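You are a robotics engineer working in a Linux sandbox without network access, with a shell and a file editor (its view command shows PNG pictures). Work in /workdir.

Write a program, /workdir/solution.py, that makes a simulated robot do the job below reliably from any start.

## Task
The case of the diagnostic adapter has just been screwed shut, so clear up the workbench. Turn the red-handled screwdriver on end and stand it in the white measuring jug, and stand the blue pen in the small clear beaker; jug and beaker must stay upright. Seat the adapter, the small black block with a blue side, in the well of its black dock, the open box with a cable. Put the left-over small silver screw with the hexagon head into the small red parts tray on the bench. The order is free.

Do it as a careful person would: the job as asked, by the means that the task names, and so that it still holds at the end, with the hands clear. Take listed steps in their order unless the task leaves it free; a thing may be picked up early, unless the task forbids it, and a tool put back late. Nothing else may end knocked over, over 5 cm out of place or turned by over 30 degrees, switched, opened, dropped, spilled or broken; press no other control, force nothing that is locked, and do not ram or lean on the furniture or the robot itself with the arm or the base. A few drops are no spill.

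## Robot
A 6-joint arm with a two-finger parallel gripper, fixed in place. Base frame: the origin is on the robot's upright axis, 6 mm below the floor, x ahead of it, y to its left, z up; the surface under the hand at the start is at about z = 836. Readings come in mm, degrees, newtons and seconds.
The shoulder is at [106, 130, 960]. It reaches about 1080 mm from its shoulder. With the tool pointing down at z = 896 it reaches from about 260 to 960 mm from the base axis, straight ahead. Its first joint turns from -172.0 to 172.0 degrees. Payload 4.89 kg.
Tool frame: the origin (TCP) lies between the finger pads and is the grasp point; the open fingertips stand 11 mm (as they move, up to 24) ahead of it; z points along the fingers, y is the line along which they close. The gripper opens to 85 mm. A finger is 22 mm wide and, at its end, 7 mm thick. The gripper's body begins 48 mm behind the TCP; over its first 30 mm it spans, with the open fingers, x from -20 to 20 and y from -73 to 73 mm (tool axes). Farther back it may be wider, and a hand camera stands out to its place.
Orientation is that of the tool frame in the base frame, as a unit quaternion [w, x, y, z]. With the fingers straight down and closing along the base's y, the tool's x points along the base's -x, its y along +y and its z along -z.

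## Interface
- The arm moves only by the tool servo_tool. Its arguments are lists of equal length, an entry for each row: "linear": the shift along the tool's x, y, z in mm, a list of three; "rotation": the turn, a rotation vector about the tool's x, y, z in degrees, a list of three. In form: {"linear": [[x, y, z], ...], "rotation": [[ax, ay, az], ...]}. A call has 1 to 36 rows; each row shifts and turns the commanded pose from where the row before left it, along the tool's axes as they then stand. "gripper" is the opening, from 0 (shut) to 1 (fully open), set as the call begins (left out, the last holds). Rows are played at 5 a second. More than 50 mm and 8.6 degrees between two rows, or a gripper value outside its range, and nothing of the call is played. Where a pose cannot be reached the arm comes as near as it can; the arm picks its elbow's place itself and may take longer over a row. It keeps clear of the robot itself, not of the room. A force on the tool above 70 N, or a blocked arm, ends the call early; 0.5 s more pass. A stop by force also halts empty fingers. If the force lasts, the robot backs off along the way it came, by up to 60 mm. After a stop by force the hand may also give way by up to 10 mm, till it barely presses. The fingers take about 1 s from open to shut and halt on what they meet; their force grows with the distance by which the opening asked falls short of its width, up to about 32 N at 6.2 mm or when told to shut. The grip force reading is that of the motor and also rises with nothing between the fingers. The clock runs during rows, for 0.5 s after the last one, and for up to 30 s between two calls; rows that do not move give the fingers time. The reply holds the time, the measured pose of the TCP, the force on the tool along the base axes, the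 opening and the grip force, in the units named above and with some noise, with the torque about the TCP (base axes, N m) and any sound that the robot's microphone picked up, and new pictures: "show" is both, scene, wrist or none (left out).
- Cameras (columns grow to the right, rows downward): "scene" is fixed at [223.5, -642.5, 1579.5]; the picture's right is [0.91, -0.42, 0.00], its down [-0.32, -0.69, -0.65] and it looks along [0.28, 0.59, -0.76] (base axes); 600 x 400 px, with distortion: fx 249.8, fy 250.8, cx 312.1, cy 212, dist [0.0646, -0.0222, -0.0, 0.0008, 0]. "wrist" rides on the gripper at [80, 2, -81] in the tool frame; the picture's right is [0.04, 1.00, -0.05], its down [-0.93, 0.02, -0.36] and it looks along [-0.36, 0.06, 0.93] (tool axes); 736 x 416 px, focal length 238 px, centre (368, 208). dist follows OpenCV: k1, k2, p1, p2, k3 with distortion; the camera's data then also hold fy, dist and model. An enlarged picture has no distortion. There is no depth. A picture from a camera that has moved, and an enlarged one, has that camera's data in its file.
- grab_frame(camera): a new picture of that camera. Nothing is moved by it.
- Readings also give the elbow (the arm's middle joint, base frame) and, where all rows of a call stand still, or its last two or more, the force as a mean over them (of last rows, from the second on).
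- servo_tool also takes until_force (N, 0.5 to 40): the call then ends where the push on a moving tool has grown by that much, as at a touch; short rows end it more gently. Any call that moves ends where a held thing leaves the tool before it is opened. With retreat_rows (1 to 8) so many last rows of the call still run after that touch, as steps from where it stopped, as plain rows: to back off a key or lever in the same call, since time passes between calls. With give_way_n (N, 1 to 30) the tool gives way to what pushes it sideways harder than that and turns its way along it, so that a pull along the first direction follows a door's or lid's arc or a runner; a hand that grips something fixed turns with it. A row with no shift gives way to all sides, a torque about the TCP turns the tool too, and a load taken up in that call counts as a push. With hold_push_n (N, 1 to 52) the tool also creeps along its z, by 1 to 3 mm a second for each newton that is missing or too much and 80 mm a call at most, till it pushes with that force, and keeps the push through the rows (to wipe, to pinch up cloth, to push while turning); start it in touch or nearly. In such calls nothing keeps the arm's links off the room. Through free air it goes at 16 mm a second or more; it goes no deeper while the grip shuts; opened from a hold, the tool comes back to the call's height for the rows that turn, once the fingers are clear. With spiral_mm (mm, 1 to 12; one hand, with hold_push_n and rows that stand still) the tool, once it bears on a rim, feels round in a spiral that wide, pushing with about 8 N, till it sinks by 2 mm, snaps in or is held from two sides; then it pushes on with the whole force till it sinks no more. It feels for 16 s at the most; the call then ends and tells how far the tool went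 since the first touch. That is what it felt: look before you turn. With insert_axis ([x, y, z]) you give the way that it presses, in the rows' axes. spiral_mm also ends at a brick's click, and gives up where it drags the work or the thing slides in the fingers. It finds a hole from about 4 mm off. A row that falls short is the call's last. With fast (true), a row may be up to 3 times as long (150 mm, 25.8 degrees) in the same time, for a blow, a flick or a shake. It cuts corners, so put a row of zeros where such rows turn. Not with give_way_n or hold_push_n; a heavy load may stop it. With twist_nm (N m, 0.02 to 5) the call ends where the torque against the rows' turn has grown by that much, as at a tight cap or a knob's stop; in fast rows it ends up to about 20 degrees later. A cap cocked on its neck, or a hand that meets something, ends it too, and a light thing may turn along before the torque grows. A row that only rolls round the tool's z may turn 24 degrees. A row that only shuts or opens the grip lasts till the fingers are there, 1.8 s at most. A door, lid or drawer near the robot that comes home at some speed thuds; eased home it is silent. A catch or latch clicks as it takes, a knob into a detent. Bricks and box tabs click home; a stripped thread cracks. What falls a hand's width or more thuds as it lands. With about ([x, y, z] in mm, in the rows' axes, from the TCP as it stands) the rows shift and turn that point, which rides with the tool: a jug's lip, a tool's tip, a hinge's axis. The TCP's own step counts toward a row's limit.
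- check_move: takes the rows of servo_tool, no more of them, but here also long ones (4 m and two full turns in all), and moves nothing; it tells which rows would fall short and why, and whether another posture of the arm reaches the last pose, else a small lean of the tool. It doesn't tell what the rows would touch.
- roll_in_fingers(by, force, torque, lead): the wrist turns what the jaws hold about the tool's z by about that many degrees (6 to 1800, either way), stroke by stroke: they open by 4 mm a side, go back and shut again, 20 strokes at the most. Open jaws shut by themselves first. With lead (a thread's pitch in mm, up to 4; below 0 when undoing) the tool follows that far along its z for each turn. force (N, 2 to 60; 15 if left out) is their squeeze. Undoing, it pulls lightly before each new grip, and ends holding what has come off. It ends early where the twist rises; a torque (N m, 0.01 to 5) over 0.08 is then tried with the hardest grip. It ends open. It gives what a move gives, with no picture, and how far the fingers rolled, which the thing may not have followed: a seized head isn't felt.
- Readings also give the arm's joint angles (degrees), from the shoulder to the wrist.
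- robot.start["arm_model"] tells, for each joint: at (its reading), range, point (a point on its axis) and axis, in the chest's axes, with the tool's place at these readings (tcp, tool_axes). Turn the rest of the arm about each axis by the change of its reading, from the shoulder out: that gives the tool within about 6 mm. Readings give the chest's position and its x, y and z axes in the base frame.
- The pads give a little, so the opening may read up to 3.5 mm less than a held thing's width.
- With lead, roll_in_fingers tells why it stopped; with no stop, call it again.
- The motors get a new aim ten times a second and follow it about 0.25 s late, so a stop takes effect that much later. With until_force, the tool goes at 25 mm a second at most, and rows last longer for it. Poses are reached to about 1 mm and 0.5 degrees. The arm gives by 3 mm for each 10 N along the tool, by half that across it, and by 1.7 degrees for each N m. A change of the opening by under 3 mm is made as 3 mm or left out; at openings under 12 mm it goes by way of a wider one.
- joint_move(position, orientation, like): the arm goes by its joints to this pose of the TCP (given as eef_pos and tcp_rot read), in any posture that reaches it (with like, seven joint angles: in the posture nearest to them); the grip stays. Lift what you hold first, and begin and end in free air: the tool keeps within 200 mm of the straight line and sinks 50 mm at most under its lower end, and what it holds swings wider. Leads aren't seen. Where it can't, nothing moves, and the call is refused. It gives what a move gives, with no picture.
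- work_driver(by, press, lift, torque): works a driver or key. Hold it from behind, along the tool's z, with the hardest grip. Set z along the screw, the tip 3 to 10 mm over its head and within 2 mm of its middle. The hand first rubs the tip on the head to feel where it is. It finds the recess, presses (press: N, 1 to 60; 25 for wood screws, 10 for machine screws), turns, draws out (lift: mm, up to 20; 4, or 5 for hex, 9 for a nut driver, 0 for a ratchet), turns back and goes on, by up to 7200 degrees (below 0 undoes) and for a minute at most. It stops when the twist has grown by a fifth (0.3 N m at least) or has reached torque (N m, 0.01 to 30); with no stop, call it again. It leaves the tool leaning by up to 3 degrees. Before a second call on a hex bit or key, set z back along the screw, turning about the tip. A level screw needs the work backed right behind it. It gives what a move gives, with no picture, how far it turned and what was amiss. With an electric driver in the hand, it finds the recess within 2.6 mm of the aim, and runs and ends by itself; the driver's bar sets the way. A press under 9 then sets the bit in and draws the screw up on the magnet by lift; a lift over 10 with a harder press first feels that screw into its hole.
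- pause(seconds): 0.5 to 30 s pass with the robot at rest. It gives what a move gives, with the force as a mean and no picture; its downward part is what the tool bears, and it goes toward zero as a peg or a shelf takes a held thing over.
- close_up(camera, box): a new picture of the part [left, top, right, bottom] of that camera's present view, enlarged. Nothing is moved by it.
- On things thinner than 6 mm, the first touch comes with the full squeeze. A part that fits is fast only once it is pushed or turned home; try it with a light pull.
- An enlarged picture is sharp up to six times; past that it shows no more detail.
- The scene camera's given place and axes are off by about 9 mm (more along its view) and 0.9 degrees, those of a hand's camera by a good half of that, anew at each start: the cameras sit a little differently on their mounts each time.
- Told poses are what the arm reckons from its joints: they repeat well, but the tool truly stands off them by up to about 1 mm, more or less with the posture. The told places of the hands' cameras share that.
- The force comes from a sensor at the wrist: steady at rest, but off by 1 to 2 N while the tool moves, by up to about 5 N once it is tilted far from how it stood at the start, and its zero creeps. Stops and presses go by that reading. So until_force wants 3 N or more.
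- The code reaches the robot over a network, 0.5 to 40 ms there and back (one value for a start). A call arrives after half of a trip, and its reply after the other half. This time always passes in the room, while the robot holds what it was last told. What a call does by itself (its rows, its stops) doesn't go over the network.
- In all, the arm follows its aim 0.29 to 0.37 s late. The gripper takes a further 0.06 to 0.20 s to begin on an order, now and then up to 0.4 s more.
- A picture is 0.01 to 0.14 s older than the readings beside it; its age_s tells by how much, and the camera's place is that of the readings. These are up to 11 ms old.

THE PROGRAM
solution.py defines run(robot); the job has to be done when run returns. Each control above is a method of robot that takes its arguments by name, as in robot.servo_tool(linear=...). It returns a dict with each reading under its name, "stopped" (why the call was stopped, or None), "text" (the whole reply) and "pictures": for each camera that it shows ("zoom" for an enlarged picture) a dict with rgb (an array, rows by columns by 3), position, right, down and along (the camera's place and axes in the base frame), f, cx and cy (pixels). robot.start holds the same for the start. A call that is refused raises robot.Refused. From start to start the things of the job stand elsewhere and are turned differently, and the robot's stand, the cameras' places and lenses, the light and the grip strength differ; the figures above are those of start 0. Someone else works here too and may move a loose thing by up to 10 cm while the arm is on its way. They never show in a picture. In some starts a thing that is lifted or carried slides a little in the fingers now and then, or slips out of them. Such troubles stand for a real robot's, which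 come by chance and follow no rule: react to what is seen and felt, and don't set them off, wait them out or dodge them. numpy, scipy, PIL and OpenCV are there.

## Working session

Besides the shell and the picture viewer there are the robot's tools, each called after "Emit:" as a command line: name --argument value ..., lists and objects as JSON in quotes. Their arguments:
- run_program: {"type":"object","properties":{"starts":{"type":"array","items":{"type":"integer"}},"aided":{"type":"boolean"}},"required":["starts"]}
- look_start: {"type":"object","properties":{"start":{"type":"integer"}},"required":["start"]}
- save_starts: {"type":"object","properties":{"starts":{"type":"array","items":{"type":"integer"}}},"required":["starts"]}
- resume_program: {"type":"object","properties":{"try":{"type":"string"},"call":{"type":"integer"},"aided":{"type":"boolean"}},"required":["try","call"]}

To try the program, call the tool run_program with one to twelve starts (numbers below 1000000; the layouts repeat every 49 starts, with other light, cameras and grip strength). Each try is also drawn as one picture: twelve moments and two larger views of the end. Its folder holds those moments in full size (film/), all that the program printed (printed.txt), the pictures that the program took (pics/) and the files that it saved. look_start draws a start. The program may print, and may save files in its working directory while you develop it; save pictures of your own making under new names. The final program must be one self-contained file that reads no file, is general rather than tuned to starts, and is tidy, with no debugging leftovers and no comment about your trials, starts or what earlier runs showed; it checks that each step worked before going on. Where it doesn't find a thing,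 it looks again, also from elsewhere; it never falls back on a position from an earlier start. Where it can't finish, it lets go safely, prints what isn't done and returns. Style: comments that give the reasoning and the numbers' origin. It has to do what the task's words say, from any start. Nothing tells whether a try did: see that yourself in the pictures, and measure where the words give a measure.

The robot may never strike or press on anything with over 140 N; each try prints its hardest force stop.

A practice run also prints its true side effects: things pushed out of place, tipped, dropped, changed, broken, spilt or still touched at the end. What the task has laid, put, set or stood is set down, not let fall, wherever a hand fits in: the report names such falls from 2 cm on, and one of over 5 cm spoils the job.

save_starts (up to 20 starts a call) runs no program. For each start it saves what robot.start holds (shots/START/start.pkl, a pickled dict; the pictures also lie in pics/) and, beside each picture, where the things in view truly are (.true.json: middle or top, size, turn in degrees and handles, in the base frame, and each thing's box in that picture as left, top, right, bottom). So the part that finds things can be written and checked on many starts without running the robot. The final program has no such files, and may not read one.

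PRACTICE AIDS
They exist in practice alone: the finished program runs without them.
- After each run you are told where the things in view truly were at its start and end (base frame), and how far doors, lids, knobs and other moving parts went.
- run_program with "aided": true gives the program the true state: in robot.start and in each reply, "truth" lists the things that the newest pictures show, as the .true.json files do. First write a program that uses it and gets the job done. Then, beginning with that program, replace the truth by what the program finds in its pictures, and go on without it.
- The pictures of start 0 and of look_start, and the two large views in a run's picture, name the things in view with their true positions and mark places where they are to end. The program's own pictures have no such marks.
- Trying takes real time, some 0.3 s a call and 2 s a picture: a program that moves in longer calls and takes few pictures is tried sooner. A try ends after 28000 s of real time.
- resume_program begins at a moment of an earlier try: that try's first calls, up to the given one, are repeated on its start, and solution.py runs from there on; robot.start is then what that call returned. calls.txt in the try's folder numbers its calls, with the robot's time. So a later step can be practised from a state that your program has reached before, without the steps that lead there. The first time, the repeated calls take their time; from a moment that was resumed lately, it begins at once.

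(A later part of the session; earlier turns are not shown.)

View /tmp/a.png

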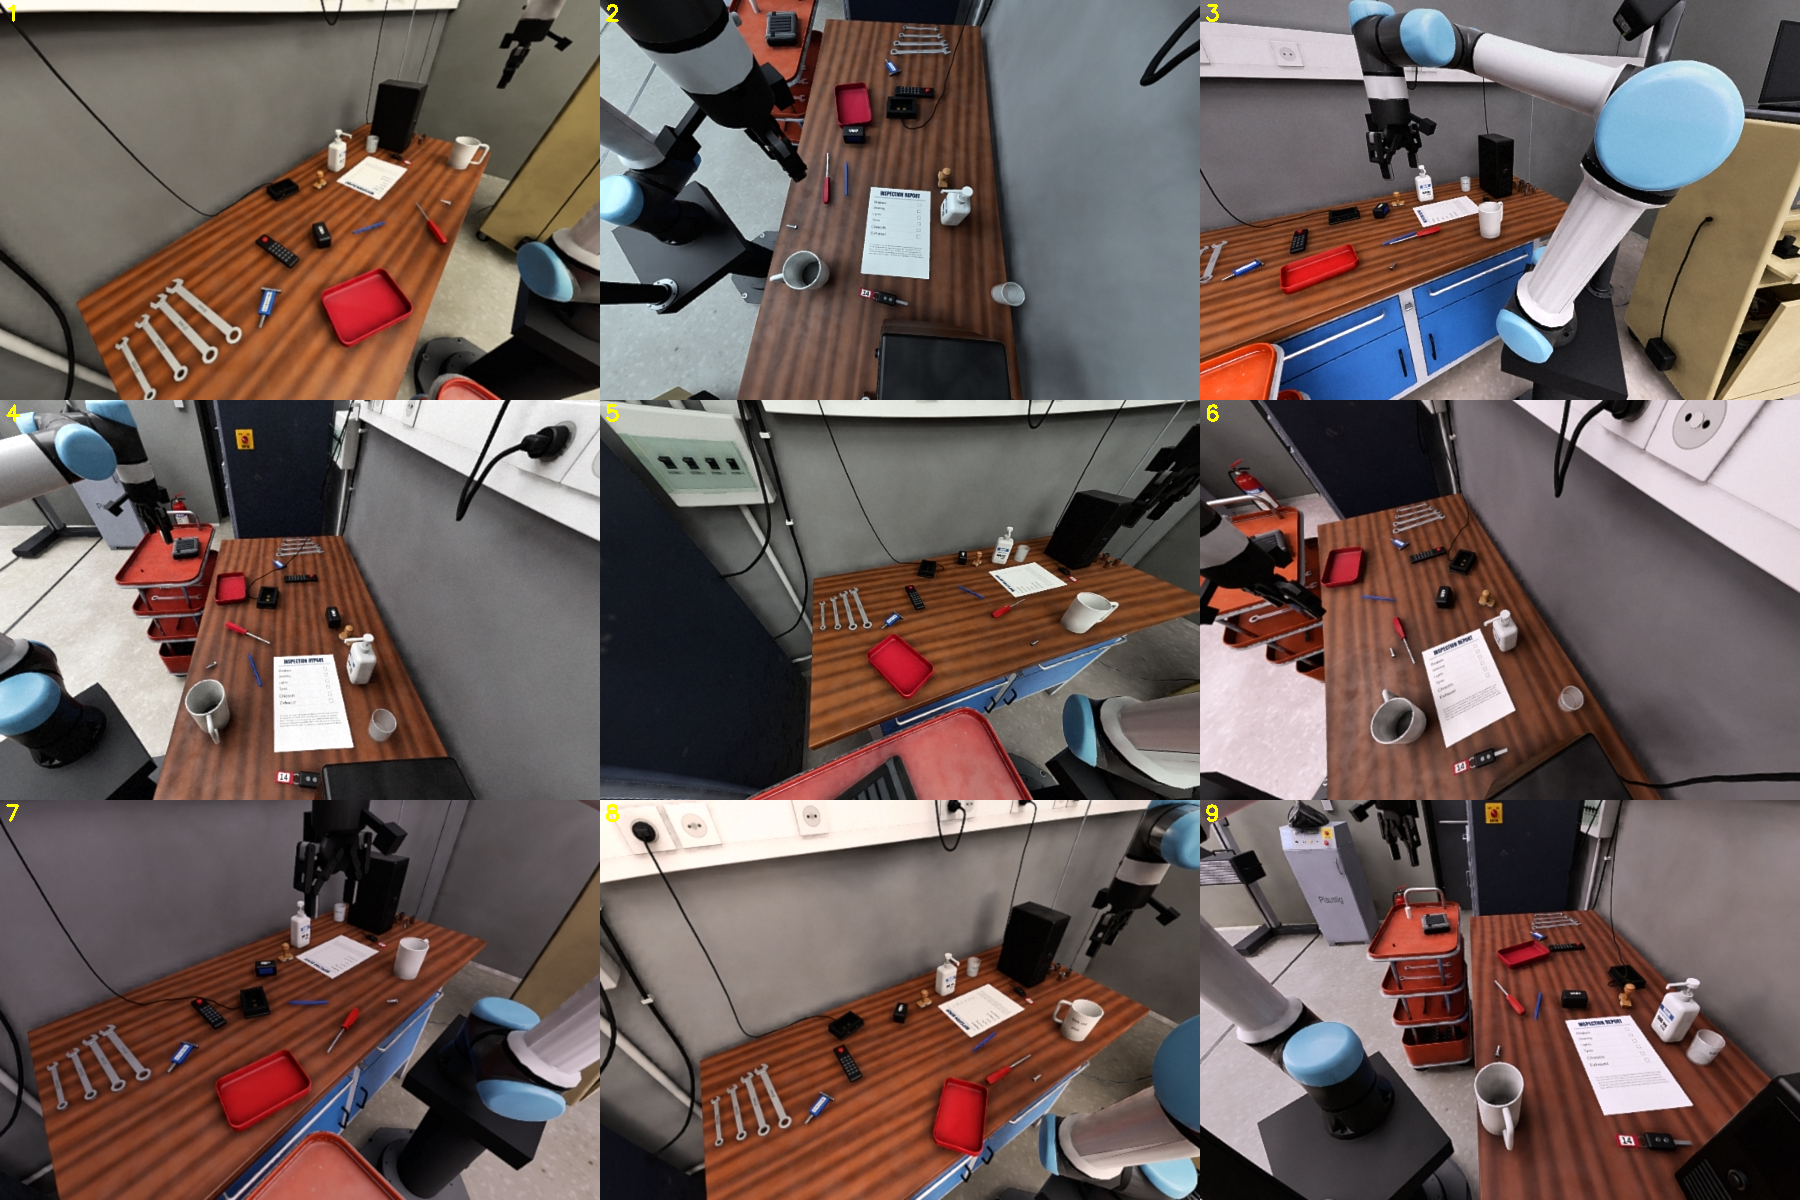

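View /tmp/b.png

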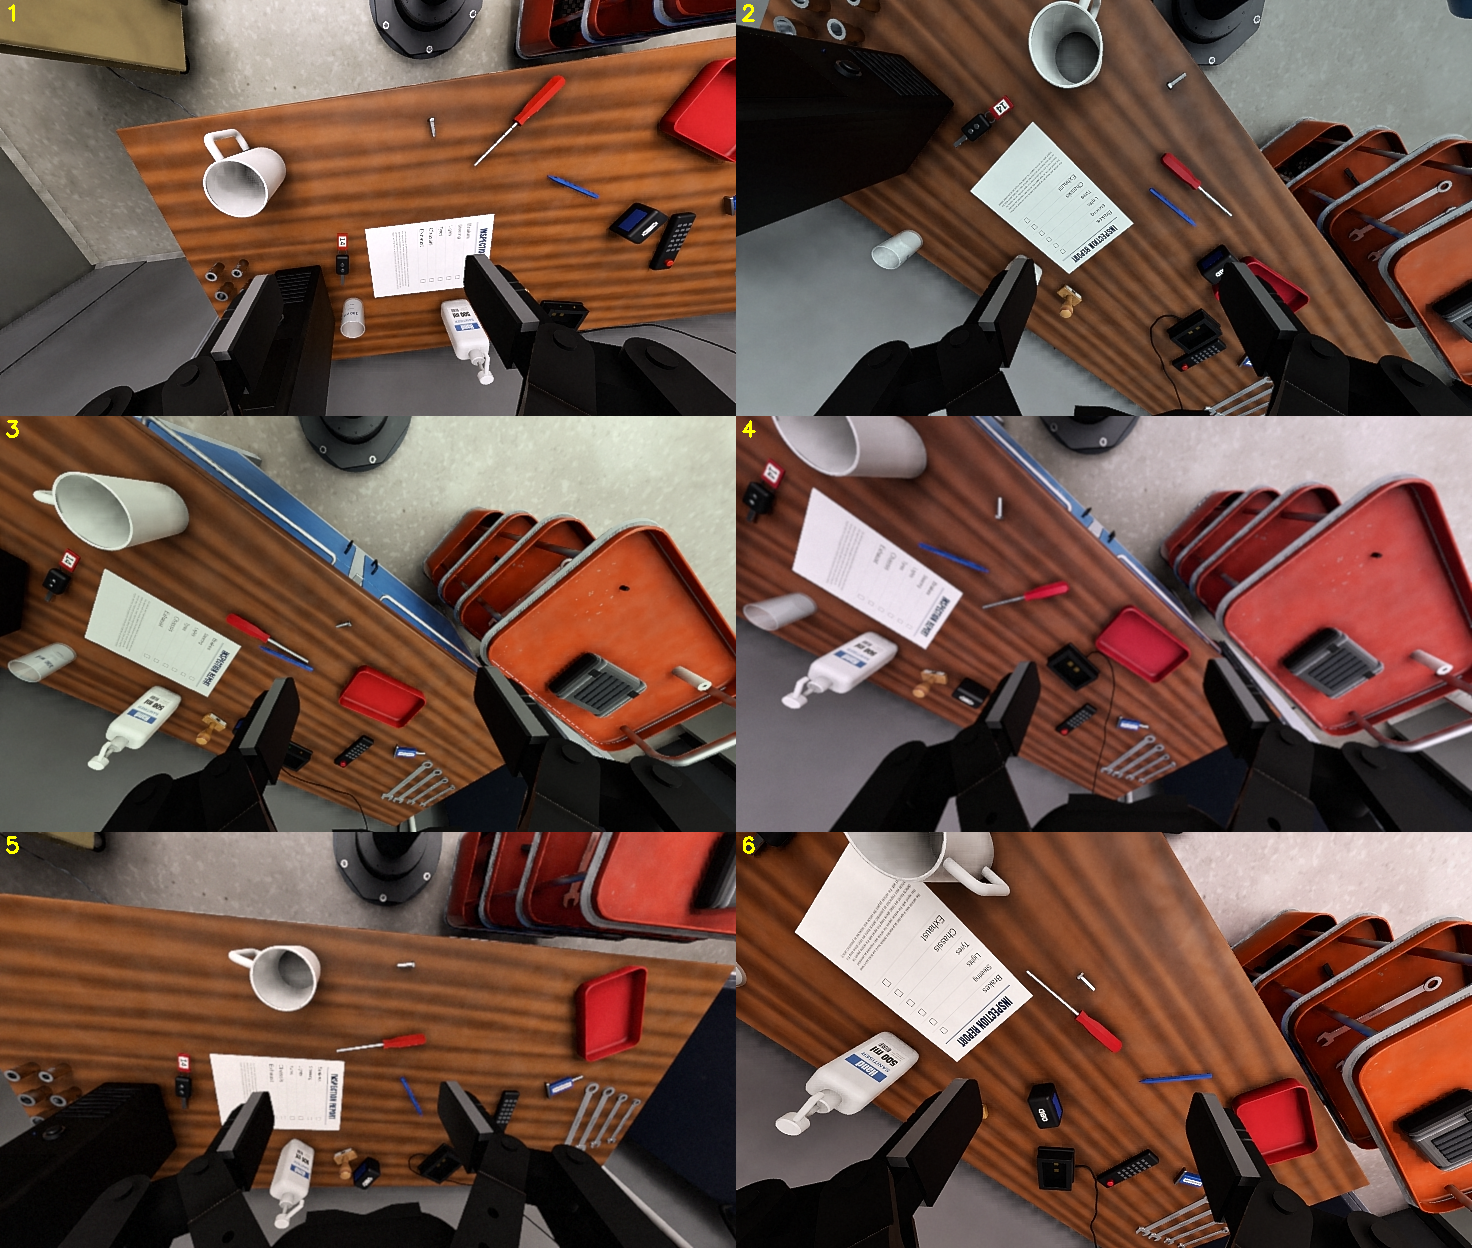

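```bash
cd /workdir; cat > dev/base0.py <<'E'
import numpy as np, cv2, pickle, time
from scipy.spatial.transform import Rotation as Rot
def quat_R(q): return Rot.from_quat([q[1],q[2],q[3],q[0]]).as_matrix()
def down_R(yaw,tilt=0):
    R=Rot.from_euler('z',yaw,degrees=True).as_matrix()@np.diag([-1.,1,-1])
    return R@Rot.from_euler('y',-tilt,degrees=True).as_matrix()
class A:
    def __init__(s,robot): s.r=robot; s.last=robot.start
    @property
    def p(s): return np.array(s.last['eef_pos'])
    @property
    def R(s): return quat_R(s.last['tcp_rot'])
    def go(s,p,R=None,step=45,**kw):
        p0,R0=s.p,s.R
        R=R0 if R is None else R
        rv=Rot.from_matrix(R0.T@R).as_rotvec()
        n=int(max(1,np.ceil(np.linalg.norm(p-p0)/step),np.ceil(np.degrees(np.linalg.norm(rv))/8)))
        lin=[];rot=[]
        for i in range(n):
            Ri=R0@Rot.from_rotvec(rv*i/n).as_matrix()
            lin.append((Ri.T@(p-p0)/n).tolist());rot.append(np.degrees(rv/n).tolist())
        s.last=s.r.servo_tool(linear=lin,rotation=rot,**kw)
        print('go',np.round(p,1),'->',s.p,'err',np.round(s.p-p,1),np.round(np.degrees(Rot.from_matrix(R.T@s.R).as_rotvec()),2),s.last['stopped'],s.last['time_s'])
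        return s.last
E
cat dev/base0.py > solution.py; cat >> solution.py <<'E'
def run(robot):
    a=A(robot)
    T={t['name']:t for t in robot.start['truth']} if isinstance(robot.start['truth'],list) else robot.start['truth']
    print(robot.start['truth'])
    print([x for x in dir(robot) if not x.startswith('_')])
    first=True
    for n in ['screwdriver','pen','eight millimetre bolt','diagnostic adapter','adapter dock','parts tray','beaker','measuring jug']:
        c=np.array(T[n]['centre']); d=c[:2]-[60,0]; r=np.linalg.norm(d); yaw=np.degrees(np.arctan2(d[1],d[0]))
        p=np.r_[np.array([60,0])+d/r*min(r,820),1060]
        res=a.go(p,down_R(yaw),show='wrist')
        if first: print(res['text']); print(res.keys())
        P=res['pictures']['wrist']
        v=c-P['position']; u=P['cx']+P['f']*v@P['right']/(v@P['along']); w=P['cy']+P['f']*v@P['down']/(v@P['along'])
        h=max(T[n]['size'])*0.65*P['f']/(v@P['along'])
        z=robot.close_up(camera='wrist',box=[int(u-h),max(0,int(w-h)),int(u+h),int(w+h)])
        if first: print(z['text']); print(z.keys())
        print([int(u-h),int(w-h),int(u+h),int(w+h)],{k:(v if k!='rgb' else v.shape) for k,v in z['pictures']['zoom'].items()})
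        first=False
    r=robot.check_move(linear=[[-900,0,0]],rotation=[[0,0,0]]); print(r)
    r=robot.grab_frame(camera='scene'); print(r['text'],r.keys())
    r=robot.pause(seconds=0.5); print(r['text'],r.keys())
E
```

```text
(no output)
```

Emit:
run_program --starts '[0]' --aided true

```text
start 0: the program ran to its end; ended at 20 s after 19 calls; force stops 0; side effects: none; picture: runs/003_start0/film.png
truly, at the start (base frame, mm): screwdriver middle [552.0, -17.0, 848.0], turned -142.0 degrees; measuring jug middle [287.0, -256.0, 899.0], turned 45.0 degrees; pen middle [720.0, 38.0, 840.0], turned -44.0 degrees; beaker middle [638.0, -574.0, 874.0], turned -108.0 degrees; diagnostic adapter middle [650.0, -110.0, 861.0], turned 45.0 degrees; adapter dock well top [973.0, -107.0, 845.0], turned -174.0 degrees; adapter dock middle [973.0, -107.0, 852.0], turned -174.0 degrees; eight millimetre bolt middle [503.0, -152.0, 842.0], turned -166.0 degrees; parts tray middle [811.0, 313.0, 851.0], turned -81.0 degrees
truly, at the end (base frame, mm): screwdriver middle [552.0, -17.0, 848.0], turned -142.0 degrees; measuring jug middle [287.0, -256.0, 899.0], turned 45.0 degrees; pen middle [720.0, 38.0, 840.0], turned -44.0 degrees; beaker middle [638.0, -574.0, 874.0], turned -108.0 degrees; diagnostic adapter middle [650.0, -110.0, 861.0], turned 45.0 degrees; adapter dock well top [973.0, -107.0, 845.0], turned -174.0 degrees; adapter dock middle [973.0, -107.0, 852.0], turned -174.0 degrees; eight millimetre bolt middle [503.0, -152.0, 842.0], turned -166.0 degrees; parts tray middle [811.0, 313.0, 851.0], turned -81.0 degrees; computer power key middle [333.0, -609.0, 995.0], slid to -0.0 (shut 0.0, open 4.0); car key middle [408.0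, -525.0, 843.0], turned -49.0 degrees; report sheet middle [569.0, -382.0, 836.0], its own corners [[393.0, -427.0, 836.0], [553.0, -563.0, 837.0], [745.0, -337.0, 837.0], [585.0, -201.0, 836.0]], 100% lying open; small computer middle [417.0, -678.0, 996.0], turned -129.0 degrees
truly, parts that move: remote power key slides from 0 (shut) to 4 (open) mm: -0 at the start, -0 to -0 on the way, -0 at the end; sanitiser pump slides from 0 (shut) to 13 (open) mm: -0 at the start, -0 to -0 on the way, -0 at the end; computer power key slides from 0 (shut) to 4 (open) mm: -0 at the start, -0 to -0 on the way, -0 at the end
oot_top_z': [836.0, 961.0], 'handles': [[244.0, -298.0, 906.0]]}, {'name': 'pen', 'centre': [720.0, 38.0, 840.0], 'size': [138.0, 9.0, 9.0], 'yaw': -44.0, 'tilt': 0, 'foot_top_z': [836.0, 845.0]}, {'name': 'beaker', 'centre': [638.0, -574.0, 874.0], 'size': [60.0, 58.0, 75.0], 'yaw': -108.0, 'tilt': 0, 'foot_top_z': [836.0, 911.0]}, {'name': 'diagnostic adapter', 'centre': [650.0, -110.0, 861.0], 'size': [80.0, 46.0, 50.0], 'yaw': 45.0, 'tilt': 0, 'foot_top_z': [836.0, 886.0]}, {'name': 'adapter dock well', 'top': [973.0, -107.0, 845.0], 'size': [88.0, 54.0], 'yaw': -174.0}, {'name': 'adapter dock', 'centre': [973.0, -107.0, 852.0], 'size': [120.0, 85.0, 32.0], 'yaw': -174.0, 'tilt': 0, 'foot_top_z': [836.0, 868.0]}, {'name': 'eight millimetre bolt', 'centre': [503.0, -152.0, 842.0], 'size': [35.0, 13.0, 13.0], 'yaw': -166.0, 'tilt': 0, 'foot_top_z': [836.0, 849.0]}, {'name': 'parts tray', 'centre': [811.0, 313.0, 851.0], 'size': [200.0, 130.0, 30.0], 'yaw': -81.0, 'tilt': 0, 'foot_top_z': [836.0, 866.0]}, {'name': 'computer power key', 'centre': [333.0, -609.0, 995.0], 'handles': [[330.0, -607.0, 995.0]], 'moves': 'slides', 'axis': [0.77, -0.63, 0.0], 'now':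 -0.0, 'shut_open': [0.0, 4.0]}, {'name': 'car key', 'centre': [408.0, -525.0, 843.0], 'size': [148.0, 32.0, 15.0], 'yaw': -49.0, 'tilt': 0, 'foot_top_z': [836.0, 851.0]}, {'name': 'report sheet', 'centre': [569.0, -382.0, 836.0], 'corners': [[553.0, -563.0, 837.0], [745.0, -337.0, 837.0], [585.0, -201.0, 836.0], [393.0, -427.0, 836.0]], 'top_z': 837.0, 'own_corners': [[393.0, -427.0, 836.0], [553.0, -563.0, 837.0], [745.0, -337.0, 837.0], [585.0, -201.0, 836.0]], 'lies_open': 1.0}, {'name': 'small computer', 'centre': [417.0, -678.0, 996.0], 'size': [115.0, 200.0, 320.0], 'yaw': -129.0, 'tilt': 0, 'foot_top_z': [836.0, 1156.0]}], 'pictures': {}}
taken dict_keys(['stopped', 'text', 'taken', 'truth', 'pictures'])
time_s: 20.0
eef_pos: [289.0, -254.7, 1059.2]
tcp_rot: [-0.001, 0.412, 0.911, -0.004]
force: [1.0, 1.1, 0.2]
mean force: [1.01, 0.83, 0.41]
ft_torque: [-0.16, 0.13, 0.02]
finger_gap: 85.2
gripper_force: 0.1
joint angles: [-70.8, -24.2, 0.0, 121.1, 97.1, 90.3, -22.1]
elbow: [9.0, 167.1, 1348.0]
chest position: [0.1, 0.1, 959.9]
chest axes: [[1.0, 0.0, 0.0], [0.0, 1.0, 0.0], [0.0, 0.0, 1.0]] dict_keys(['stopped', 'text', 'time_s', 'eef_pos', 'tcp_rot', 'force', 'mean force', 'ft_torque', 'finger_gap', 'gripper_force', 'joint angles', 'elbow', 'chest position', 'chest axes', 'truth', 'pictures'])
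```

```bash
cd /workdir; ls runs/003_start0 runs/003_start0/pics; cut -c1-420 runs/003_start0/printed.txt | sed -n 2,50p; cat runs/003_start0/calls.txt | cut -c1-200 | head -5
```

```text
runs/003_start0:
calls.txt
film
film.png
pics
printed.txt
solution.py

runs/003_start0/pics:
000_scene.json
000_scene.png
000_wrist.json
000_wrist.png
001_wrist.json
001_wrist.png
002_zoom.json
002_zoom.png
003_wrist.json
003_wrist.png
004_zoom.json
004_zoom.png
005_wrist.json
005_wrist.png
007_zoom.json
007_zoom.png
008_wrist.json
008_wrist.png
009_zoom.json
009_zoom.png
010_wrist.json
010_wrist.png
011_zoom.json
011_zoom.png
012_wrist.json
012_wrist.png
014_zoom.json
014_zoom.png
015_wrist.json
015_wrist.png
016_zoom.json
016_zoom.png
018_wrist.json
018_wrist.png
019_zoom.json
019_zoom.png
021_scene.json
021_scene.png
['Refused', 'start']
go [ 552.  -17. 1060.] -> [ 552.3  -17.  1059.3] err [ 0.3  0.  -0.7] [ 0.    0.23 -0.15] None 1.4
time_s: 1.4
eef_pos: [552.3, -17.0, 1059.3]
tcp_rot: [-0.002, 0.016, 1.0, 0.0]
force: [1.2, 0.5, 0.2]
ft_torque: [-0.08, 0.18, 0.01]
finger_gap: 85.2
gripper_force: 0.1
joint angles: [-17.7, -1.2, 0.0, 103.4, 102.1, 90.1, -16.0]
elbow: [54.1, 9.1, 1385.1]
joints allow a turn about the tool's z of: [190.0, -160.0]
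chest position: [0.1, 0.1, 959.9]
chest axes: [[1.0, 0.0, 0.0], [0.0, 1.0, 0.0], [0.0, 0.0, 1.0]]
dict_keys(['stopped', 'text', 'time_s', 'eef_pos', 'tcp_rot', 'force', 'ft_torque', 'finger_gap', 'gripper_force', 'joint angles', 'elbow', "joints allow a turn about the tool's z of", 'chest position', 'chest axes', 'truth', 'pictures'])
2.02 times; it has an f, cx and cy of its own
dict_keys(['stopped', 'text', '2.02 times; it has an f, cx and cy of its own', 'truth', 'pictures'])
[249, 79, 455, 285] {'position': array([ 473.8,  -12.7, 1140. ]), 'right': array([-0.0061,  0.9987,  0.0503]), 'down': array([ 0.9329, -0.0124,  0.3599]), 'along': array([ 0.3601,  0.049 , -0.9317]), 'f': 480.3, 'cx': 400.3, 'cy': 260.5, 'age_s': 0.08, 'rgb': (416, 736, 3)}
go [ 720.   38. 1060.] -> [ 719.8   38.  1060.3] err [-0.2  0.   0.3] [ 0.12 -0.23  0.2 ] None 2.9
[283, 110, 422, 249] {'position': array([ 641. ,   35.6, 1140.4]), 'right': array([-0.0904,  0.9947,  0.0486]), 'down': array([0.9283, 0.0664, 0.3657]), 'along': array([ 0.3607,  0.0782, -0.9295]), 'f': 711.8, 'cx': 414.4, 'cy': 293.3, 'age_s': 0.073, 'rgb': (416, 736, 3)}
go [ 503. -152. 1060.] -> [ 503.3 -152.2 1060.9] err [ 0.3 -0.2  0.9] [-0.23  0.04 -0.18] None 5.2
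[334, 162, 369, 198] {'position': array([ 429.4, -125.4, 1141.5]), 'right': array([0.2871, 0.9563, 0.0548]), 'down': array([ 0.8868, -0.2869,  0.3623]), 'along': array([ 0.3622, -0.0555, -0.9305]), 'f': 2748.3, 'cx': 558.7, 'cy': 531.6, 'age_s': 0.092, 'rgb': (416, 736, 3)}
go [ 650. -110. 1060.] -> [ 650.7 -109.9 1059.6] err [ 0.7  0.1 -0.4] [0.48 0.19 0.22] None 6.7
[310, 142, 396, 228] {'position': array([ 574.1,  -92.9, 1140. ]), 'right': array([0.1504, 0.9878, 0.0428]), 'down': array([ 0.9202, -0.1556,  0.3591]), 'along': array([ 0.3613, -0.0146, -0.9323]), 'f': 1150.5, 'cx': 440.6, 'cy': 319.3, 'age_s': 0.098, 'rgb': (416, 736, 3)}
go [ 874.4  -95.4 1060. ] -> [ 873.6  -95.1 1060.9] err [-0.8  0.3  0.9] [-0.12 -0.11 -0.03] None 8.4
[295, 196, 406, 307] {'position': array([ 795.5,  -84.3, 1140.6]), 'right': array([0.0803, 0.9954, 0.0531]), 'down': array([ 0.9264, -0.0942,  0.3645]), 'along': array([ 0.3678,  0.0199, -0.9297]), 'f': 891.3, 'cx': 433.6, 'cy': 45.0, 'age_s': 0.082, 'rgb': (416, 736, 3)}
go [ 811.  313. 1060.] -> [ 811.   312.7 1060.4] err [ 0.  -0.3  0.4] [-0.07 -0.25 -0.11] None 11.0
[248, 77, 456, 285] {'position': array([ 737.3,  284.3, 1140.4]), 'right': array([-0.4194,  0.9064,  0.0513]), 'down': array([0.8518, 0.3733, 0.3674]), 'along': array([ 0.3139,  0.1977, -0.9286]), 'f': 475.7, 'cx': 400.0, 'cy': 262.0, 'age_s': 0.092, 'rgb': (416, 736, 3)}
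go [ 638. -574. 1060.] -> [ 635.8 -575.3 1060.7] err [-2.2 -1.3  0.7] [-0.32  0.13 -0.03] None 16.0
[311, 146, 395, 230] {'position': array([ 581.1, -519. , 1141.3]), 'right': array([0.6766, 0.7341, 0.0558]), 'down': array([ 0.6717, -0.6466,  0.3614]), 'along': array([ 0.3014, -0.2071, -0.9307]), 'f': 1177.9, 'cx': 442.3, 'cy': 307.0, 'age_s': 0.074, 'rgb': (416, 736, 3)}
go [ 287. -256. 1060.] -> [ 288.4 -253.8 1058.8] err [ 1.4  2.2 -1.2] [ 0.27 -0.25  0.23] None 18.9
[266, 110, 434, 278] {'position': array([ 238.2, -193.4, 1139.1]), 'right': array([0.7252, 0.6872, 0.045 ]), 'down': array([ 0.628 , -0.6867,  0.3662]), 'along': array([ 0.2825, -0.2373, -0.9295]), 'f': 588.9, 'cx': 412.6, 'cy': 242.7, 'age_s': 0.094, 'rgb': (416, 736, 3)}
{'stopped': None, 'text': 'would fall short: row 1 (row 1: joint 3 at its end (1 is at the shoulder); short by 389.0 mm and 0.0 degrees; no clear posture reaches the last pose from here)', 'would fall short': 'row 1 (row 1: joint 3 at its end (1 is at the shoulder); short by 389.0 mm and 0.0 degrees; no clear posture reaches the last pose from here)', 'truth': [{'name': 'screwdriver', 'centre': [552.0, -17.0, 848.0],
taken dict_keys(['stopped', 'text', 'taken', 'truth', 'pictures'])
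time_s: 20.0
eef_pos: [289.0, -254.7, 1059.2]
tcp_rot: [-0.001, 0.412, 0.911, -0.004]
force: [1.0, 1.1, 0.2]
mean force: [1.01, 0.83, 0.41]
ft_torque: [-0.16, 0.13, 0.02]
finger_gap: 85.2
gripper_force: 0.1
joint angles: [-70.8, -24.2, 0.0, 121.1, 97.1, 90.3, -22.1]
elbow: [9.0, 167.1, 1348.0]
chest position: [0.1, 0.1, 959.9]
chest axes: [[1.0, 0.0, 0.0], [0.0, 1.0, 0.0], [0.0, 0.0, 1.0]] dict_keys(['stopped', 'text', 'time_s', 'eef_pos', 'tcp_rot', 'force', 'mean force', 'ft_torque', 'finger_gap', 'gripper_force', 'joint angles', 'elbow', 'chest position', 'chest axes', 'truth', 'pictures'])
1 1.4 s servo_tool
2 1.5 s close_up
3 2.9 s servo_tool
4 3.0 s close_up
5 5.2 s servo_tool
```

View /workdir/runs/003_start0/film.png

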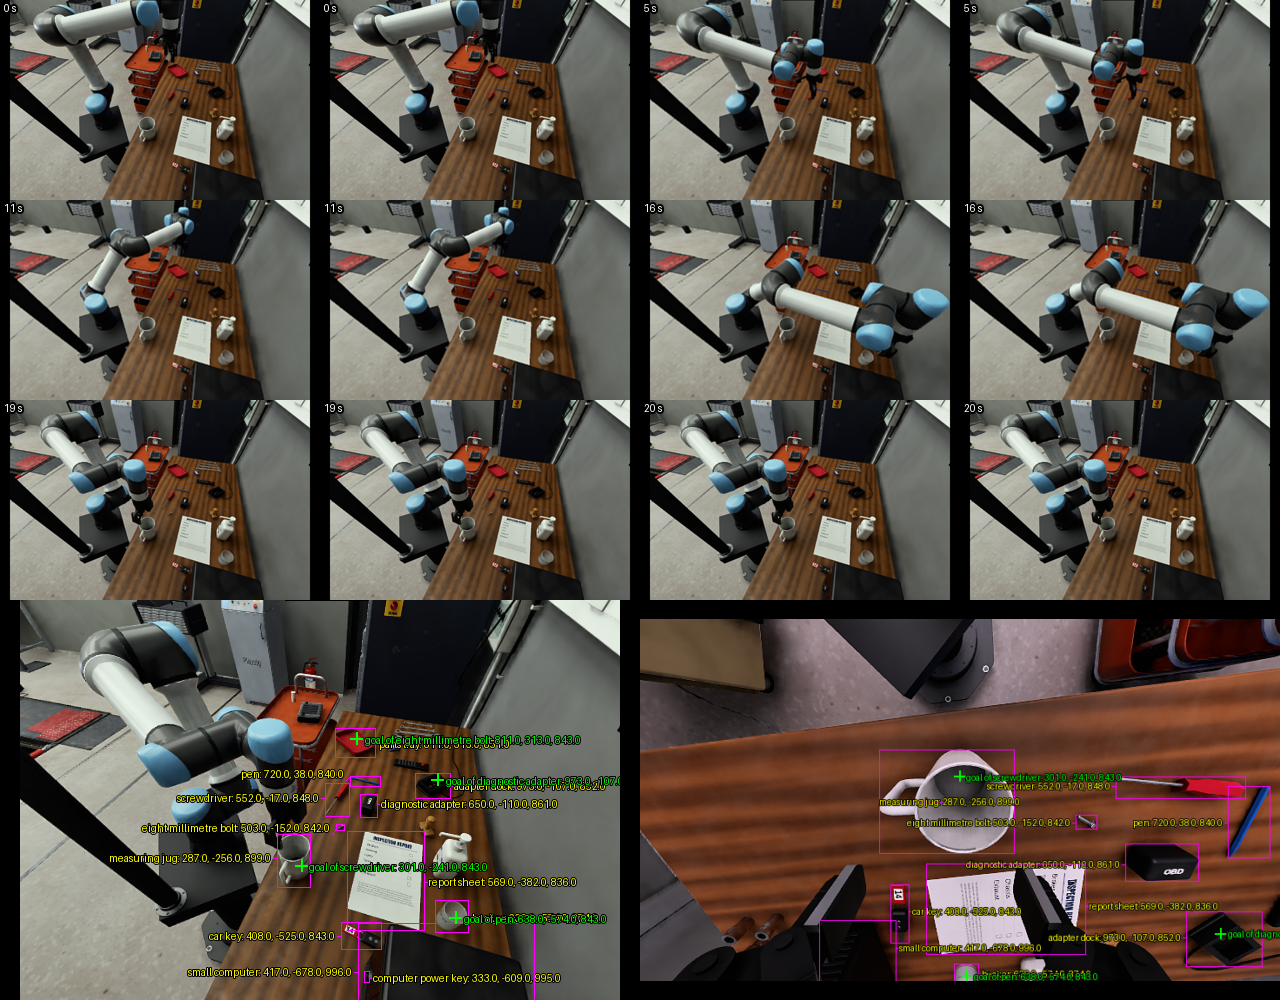

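```bash
cd /workdir; cat > dev/tile.py <<'E'
import sys,cv2,numpy as np,os
out=sys.argv[1]; n=int(sys.argv[2]); sc=float(sys.argv[3]); ims=[]
for f in sys.argv[4:]:
    im=cv2.imread(f); im=cv2.resize(im,None,fx=sc,fy=sc,interpolation=cv2.INTER_AREA)
    if os.environ.get('G'): im=(255*(im/255.)**float(os.environ['G'])).astype(np.uint8)
    cv2.putText(im,os.path.basename(f)[:-4],(3,14),0,0.5,(0,255,255),1); ims.append(im)
H=max(i.shape[0] for i in ims);W=max(i.shape[1] for i in ims)
ims=[cv2.copyMakeBorder(i,0,H-i.shape[0],0,W-i.shape[1],0) for i in ims]
while len(ims)%n: ims.append(ims[0]*0)
cv2.imwrite(out,np.vstack([np.hstack(ims[i:i+n]) for i in range(0,len(ims),n)]))
E
G=0.7 python3 dev/tile.py /tmp/a.png 2 1 runs/003_start0/pics/*zoom.png
```

```text
(no output)
```

View /tmp/a.png

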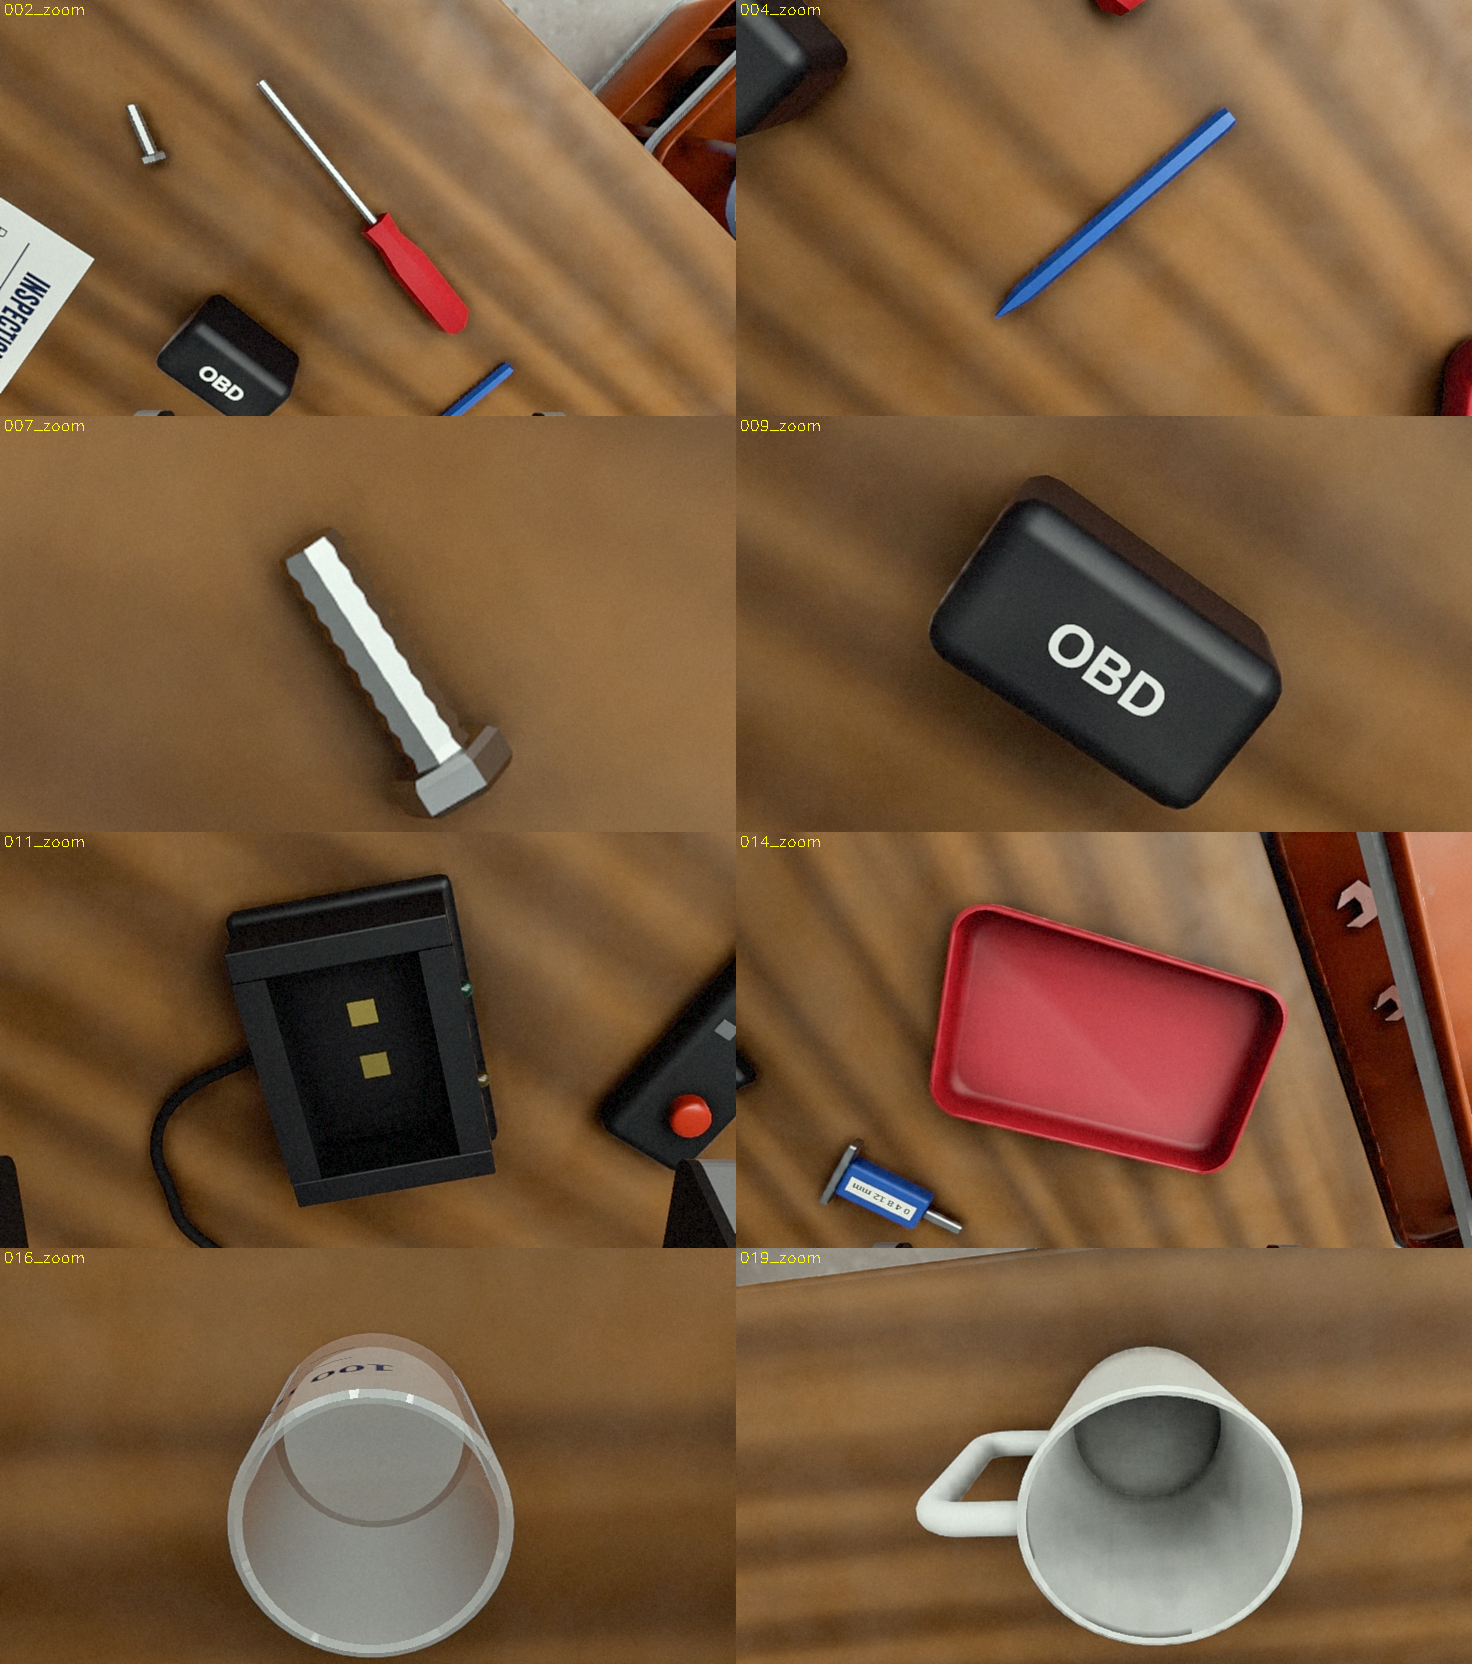

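```bash
cd /workdir; cat > dev/util.py <<'E'
import pickle,json,os,glob,cv2,numpy as np
def load_start(s):
    d=pickle.load(open(f'/workdir/shots/{s}/start.pkl','rb')); T={}
    for c in('wrist','scene'):
        for t in json.load(open(f'/workdir/shots/{s}/pics/000_{c}.true.json'))['things']: T[t['name']]=t
    return d,T
def load_pic(f):
    P=json.load(open(f[:-4]+'.json'))
    for k in('position','right','down','along','dist'):
        if k in P: P[k]=np.array(P[k],float)
    P['rgb']=cv2.imread(f)[:,:,::-1].copy(); return P
def proj(P,X):
    v=X-P['position']; z=v@P['along']; x=v@P['right']/z; y=v@P['down']/z
    if 'dist' in P:
        k1,k2,p1,p2,k3=P['dist']; r2=np.minimum(x*x+y*y,3); g=1+k1*r2+k2*r2*r2
        x,y=x*g+2*p1*x*y+p2*(r2+2*x*x),y*g+p1*(r2+2*y*y)+2*p2*x*y
    u=P['cx']+P['f']*x; w=P['cy']+P.get('fy',P['f'])*y
    return np.where(z>0,u,-1e4),np.where(z>0,w,-1e4)
def tile(ims,n):
    ims=list(ims)
    H=max(i.shape[0] for i in ims);W=max(i.shape[1] for i in ims)
    ims=[cv2.copyMakeBorder(i,0,H-i.shape[0],0,W-i.shape[1],0) for i in ims]
    while len(ims)%n: ims.append(ims[0]*0)
    return np.vstack([np.hstack(ims[i:i+n]) for i in range(0,len(ims),n)])
E
cat > dev/benchframe.py <<'E'
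import sys; sys.path.insert(0,'dev')
from util import *
ims=[]
for s in range(40):
    d,T=load_start(s); z=T['pen']['foot_top_z'][0]
    print(s,{n:(t.get('centre'),t.get('yaw')) for n,t in T.items() if n in('small computer','sanitiser bottle','rubber stamp','remote control','report sheet','computer power key','sanitiser pump')}, T.get('computer power key',{}).get('axis'), d['pictures']['wrist']['f'],'dist' in d['pictures']['wrist'],d['pictures']['wrist']['rgb'].shape)
E
python3 dev/benchframe.py | cut -c1-260; python3 - <<'E'
import sys; sys.path.insert(0,'/workdir/dev')
from util import *
from scipy.spatial.transform import Rotation as Rot
L=[]
for s in range(40):
    d,T=load_start(s); q=d['tcp_rot']; R=Rot.from_quat([*q[1:],q[0]]).as_matrix(); P=d['pictures']['wrist']
    L.append(np.r_[R.T@(P['position']-d['eef_pos']),R.T@P['along'],P['f'],d['chest position'],d['arm_model']['point'][0],d['joint angles']])
np.set_printoptions(precision=2,suppress=True,linewidth=200)
L=np.array(L);print(L.min(0));print(L.max(0))
E
```

```text
0 {} None 237.8 False (416, 736, 3)
1 {} None 238.8 False (416, 736, 3)
2 {'computer power key': ([311.0, -709.0, 992.0], None), 'sanitiser pump': ([724.0, -583.0, 1017.0], None)} [0.7, -0.72, 0.0] 255.1 False (416, 736, 3)
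3 {} None 238.5 False (416, 736, 3)
4 {} None 228.0 False (416, 736, 3)
5 {} None 243.6 False (416, 736, 3)
6 {'sanitiser pump': ([722.0, -535.0, 1023.0], None)} None 262.6 False (416, 736, 3)
7 {} None 226.6 False (416, 736, 3)
8 {} None 218.9 False (416, 736, 3)
9 {} None 222.5 False (416, 736, 3)
10 {} None 265.7 False (416, 736, 3)
11 {} None 229.4 False (416, 736, 3)
12 {} None 253.0 False (416, 736, 3)
13 {'sanitiser pump': ([586.0, -636.0, 1009.0], None), 'report sheet': ([425.0, -584.0, 825.0], None)} None 217.8 False (416, 736, 3)
14 {} None 213.3 False (416, 736, 3)
15 {'sanitiser pump': ([738.0, -516.0, 1007.0], None), 'report sheet': ([562.0, -461.0, 823.0], None)} None 218.7 False (416, 736, 3)
16 {'sanitiser pump': ([832.0, -66.0, 1020.0], None)} None 268.5 False (416, 736, 3)
17 {'sanitiser pump': ([726.0, -510.0, 1010.0], None), 'report sheet': ([568.0, -448.0, 826.0], None), 'sanitiser bottle': ([734.0, -518.0, 903.0], -132.0)} None 213.2 False (416, 736, 3)
18 {'sanitiser pump': ([610.0, -565.0, 1016.0], None)} None 228.8 False (416, 736, 3)
19 {'computer power key': ([356.0, -698.0, 991.0], None), 'sanitiser pump': ([765.0, -558.0, 1016.0], None), 'report sheet': ([609.0, -491.0, 832.0], None)} [0.72, -0.7, 0.0] 236.4 False (416, 736, 3)
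20 {'computer power key': ([386.0, -595.0, 999.0], None), 'small computer': ([471.0, -662.0, 1000.0], -128.0), 'sanitiser pump': ([779.0, -414.0, 1024.0], None), 'report sheet': ([617.0, -363.0, 840.0], None)} [0.79, -0.62, 0.0] 243.8 False (416, 736, 3)
21 {} None 222.8 False (416, 736, 3)
22 {'sanitiser pump': ([826.0, -101.0, 1024.0], None)} None 232.9 False (416, 736, 3)
23 {'sanitiser pump': ([877.0, 8.0, 1005.0], None)} None 232.6 False (416, 736, 3)
24 {'computer power key': ([255.0, -691.0, 984.0], None), 'small computer': ([329.0, -770.0, 985.0], -137.0)} [0.68, -0.73, 0.0] 244.6 False (416, 736, 3)
25 {'remote control': ([827.0, -181.0, 840.0], -131.0)} None 214.0 False (416, 736, 3)
26 {} None 265.4 False (416, 736, 3)
27 {'computer power key': ([287.0, -665.0, 987.0], None), 'small computer': ([367.0, -738.0, 988.0], -132.0)} [0.74, -0.67, 0.0] 232.7 False (416, 736, 3)
28 {} None 233.2 False (416, 736, 3)
29 {'computer power key': ([387.0, -646.0, 994.0], None), 'small computer': ([471.0, -714.0, 995.0], -129.0)} [0.78, -0.63, 0.0] 221.4 False (416, 736, 3)
30 {'computer power key': ([312.0, -697.0, 981.0], None), 'sanitiser pump': ([725.0, -572.0, 1006.0], None)} [0.69, -0.72, 0.0] 223.0 False (416, 736, 3)
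31 {'computer power key': ([602.0, -466.0, 994.0], None), 'sanitiser pump': ([810.0, -87.0, 1019.0], None), 'small computer': ([710.0, -469.0, 994.0], -92.0), 'report sheet': ([650.0, -142.0, 835.0], None), 'sanitiser bottle': ([822.0, -87.0, 912.0], -92.0)} [
32 {'sanitiser pump': ([654.0, -560.0, 1012.0], None), 'report sheet': ([504.0, -481.0, 827.0], None), 'sanitiser bottle': ([661.0, -568.0, 904.0], -138.0), 'rubber stamp': ([736.0, -489.0, 866.0], -123.0)} None 227.1 False (416, 736, 3)
33 {'sanitiser pump': ([791.0, -461.0, 1011.0], None), 'report sheet': ([630.0, -408.0, 827.0], None)} None 226.3 False (416, 736, 3)
34 {} None 232.1 False (416, 736, 3)
35 {} None 254.4 False (416, 736, 3)
36 {} None 253.0 False (416, 736, 3)
37 {'sanitiser pump': ([596.0, -590.0, 1010.0], None), 'report sheet': ([441.0, -521.0, 826.0], None), 'sanitiser bottle': ([604.0, -599.0, 903.0], -135.0), 'computer power key': ([185.0, -724.0, 985.0], None)} [0.71, -0.71, 0.0] 224.9 False (416, 736, 3)
38 {'computer power key': ([241.0, -707.0, 997.0], None)} [0.62, -0.79, 0.0] 230.0 False (416, 736, 3)
39 {'computer power key': ([276.0, -685.0, 999.0], None), 'small computer': ([352.0, -761.0, 999.0], -135.0)} [0.7, -0.71, 0.0] 230.0 False (416, 736, 3)
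[ 73.9   -7.33 -81.5   -0.5   -0.06   0.87 213.2   -0.3   -0.2  959.8   60.     0.     0.   -94.3  -17.9    0.    69.    70.9   89.9  -93.9 ]
[ 84.32   5.7  -74.56  -0.36   0.07   0.93 268.5    0.2    0.2  960.2   60.     0.     0.    28.8    4.4    0.    92.9   87.7   90.1   28.7 ]
```

```bash
cd /workdir; cat dev/base0.py > solution.py; cat >> solution.py <<'E'
def go(s,p,R,settle=2,**kw):
    p0,R0=s.p,s.R
    rv=Rot.from_matrix(R0.T@R).as_rotvec()
    n=int(max(1,np.ceil(np.linalg.norm(p-p0)/45),np.ceil(np.degrees(np.linalg.norm(rv))/8)))
    lin=[];rot=[]
    for i in range(n):
        Ri=R0@Rot.from_rotvec(rv*i/n).as_matrix()
        lin.append((Ri.T@(p-p0)/n).tolist());rot.append(np.degrees(rv/n).tolist())
    lin+=[[0,0,0]]*settle; rot+=[[0,0,0]]*settle
    s.last=s.r.servo_tool(linear=lin,rotation=rot,**kw)
    print('go',np.round(p,1),'err',np.round(s.p-p,1),np.round(np.degrees(Rot.from_matrix(R.T@s.R).as_rotvec()),2),s.last['stopped'],s.last['time_s'],s.last['joint angles'])
    return s.last
def run(robot):
    a=A(robot); log=[robot.start]
    for az,r,z,dyaw,tilt in [(-65,480,1260,0,0),(-35,520,1260,0,0),(-5,520,1260,0,0),(25,520,1260,0,0),(50,520,1260,0,0),(10,650,1260,-50,0),(-30,650,1260,50,0),(-30,650,1220,0,25)]:
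        p=np.array([60+r*np.cos(np.radians(az)),r*np.sin(np.radians(az)),z])
        log.append(go(a,p,down_R(az+dyaw,tilt),show='wrist'))
    for i in range(3):
        r=robot.servo_tool(linear=[[0,0,0]],rotation=[[0,0,0]]); print(r['eef_pos'],r['tcp_rot'])
    log.append(robot.grab_frame(camera='scene'))
    pickle.dump(log,open('log.pkl','wb'))
E
```

```text
(no output)
```

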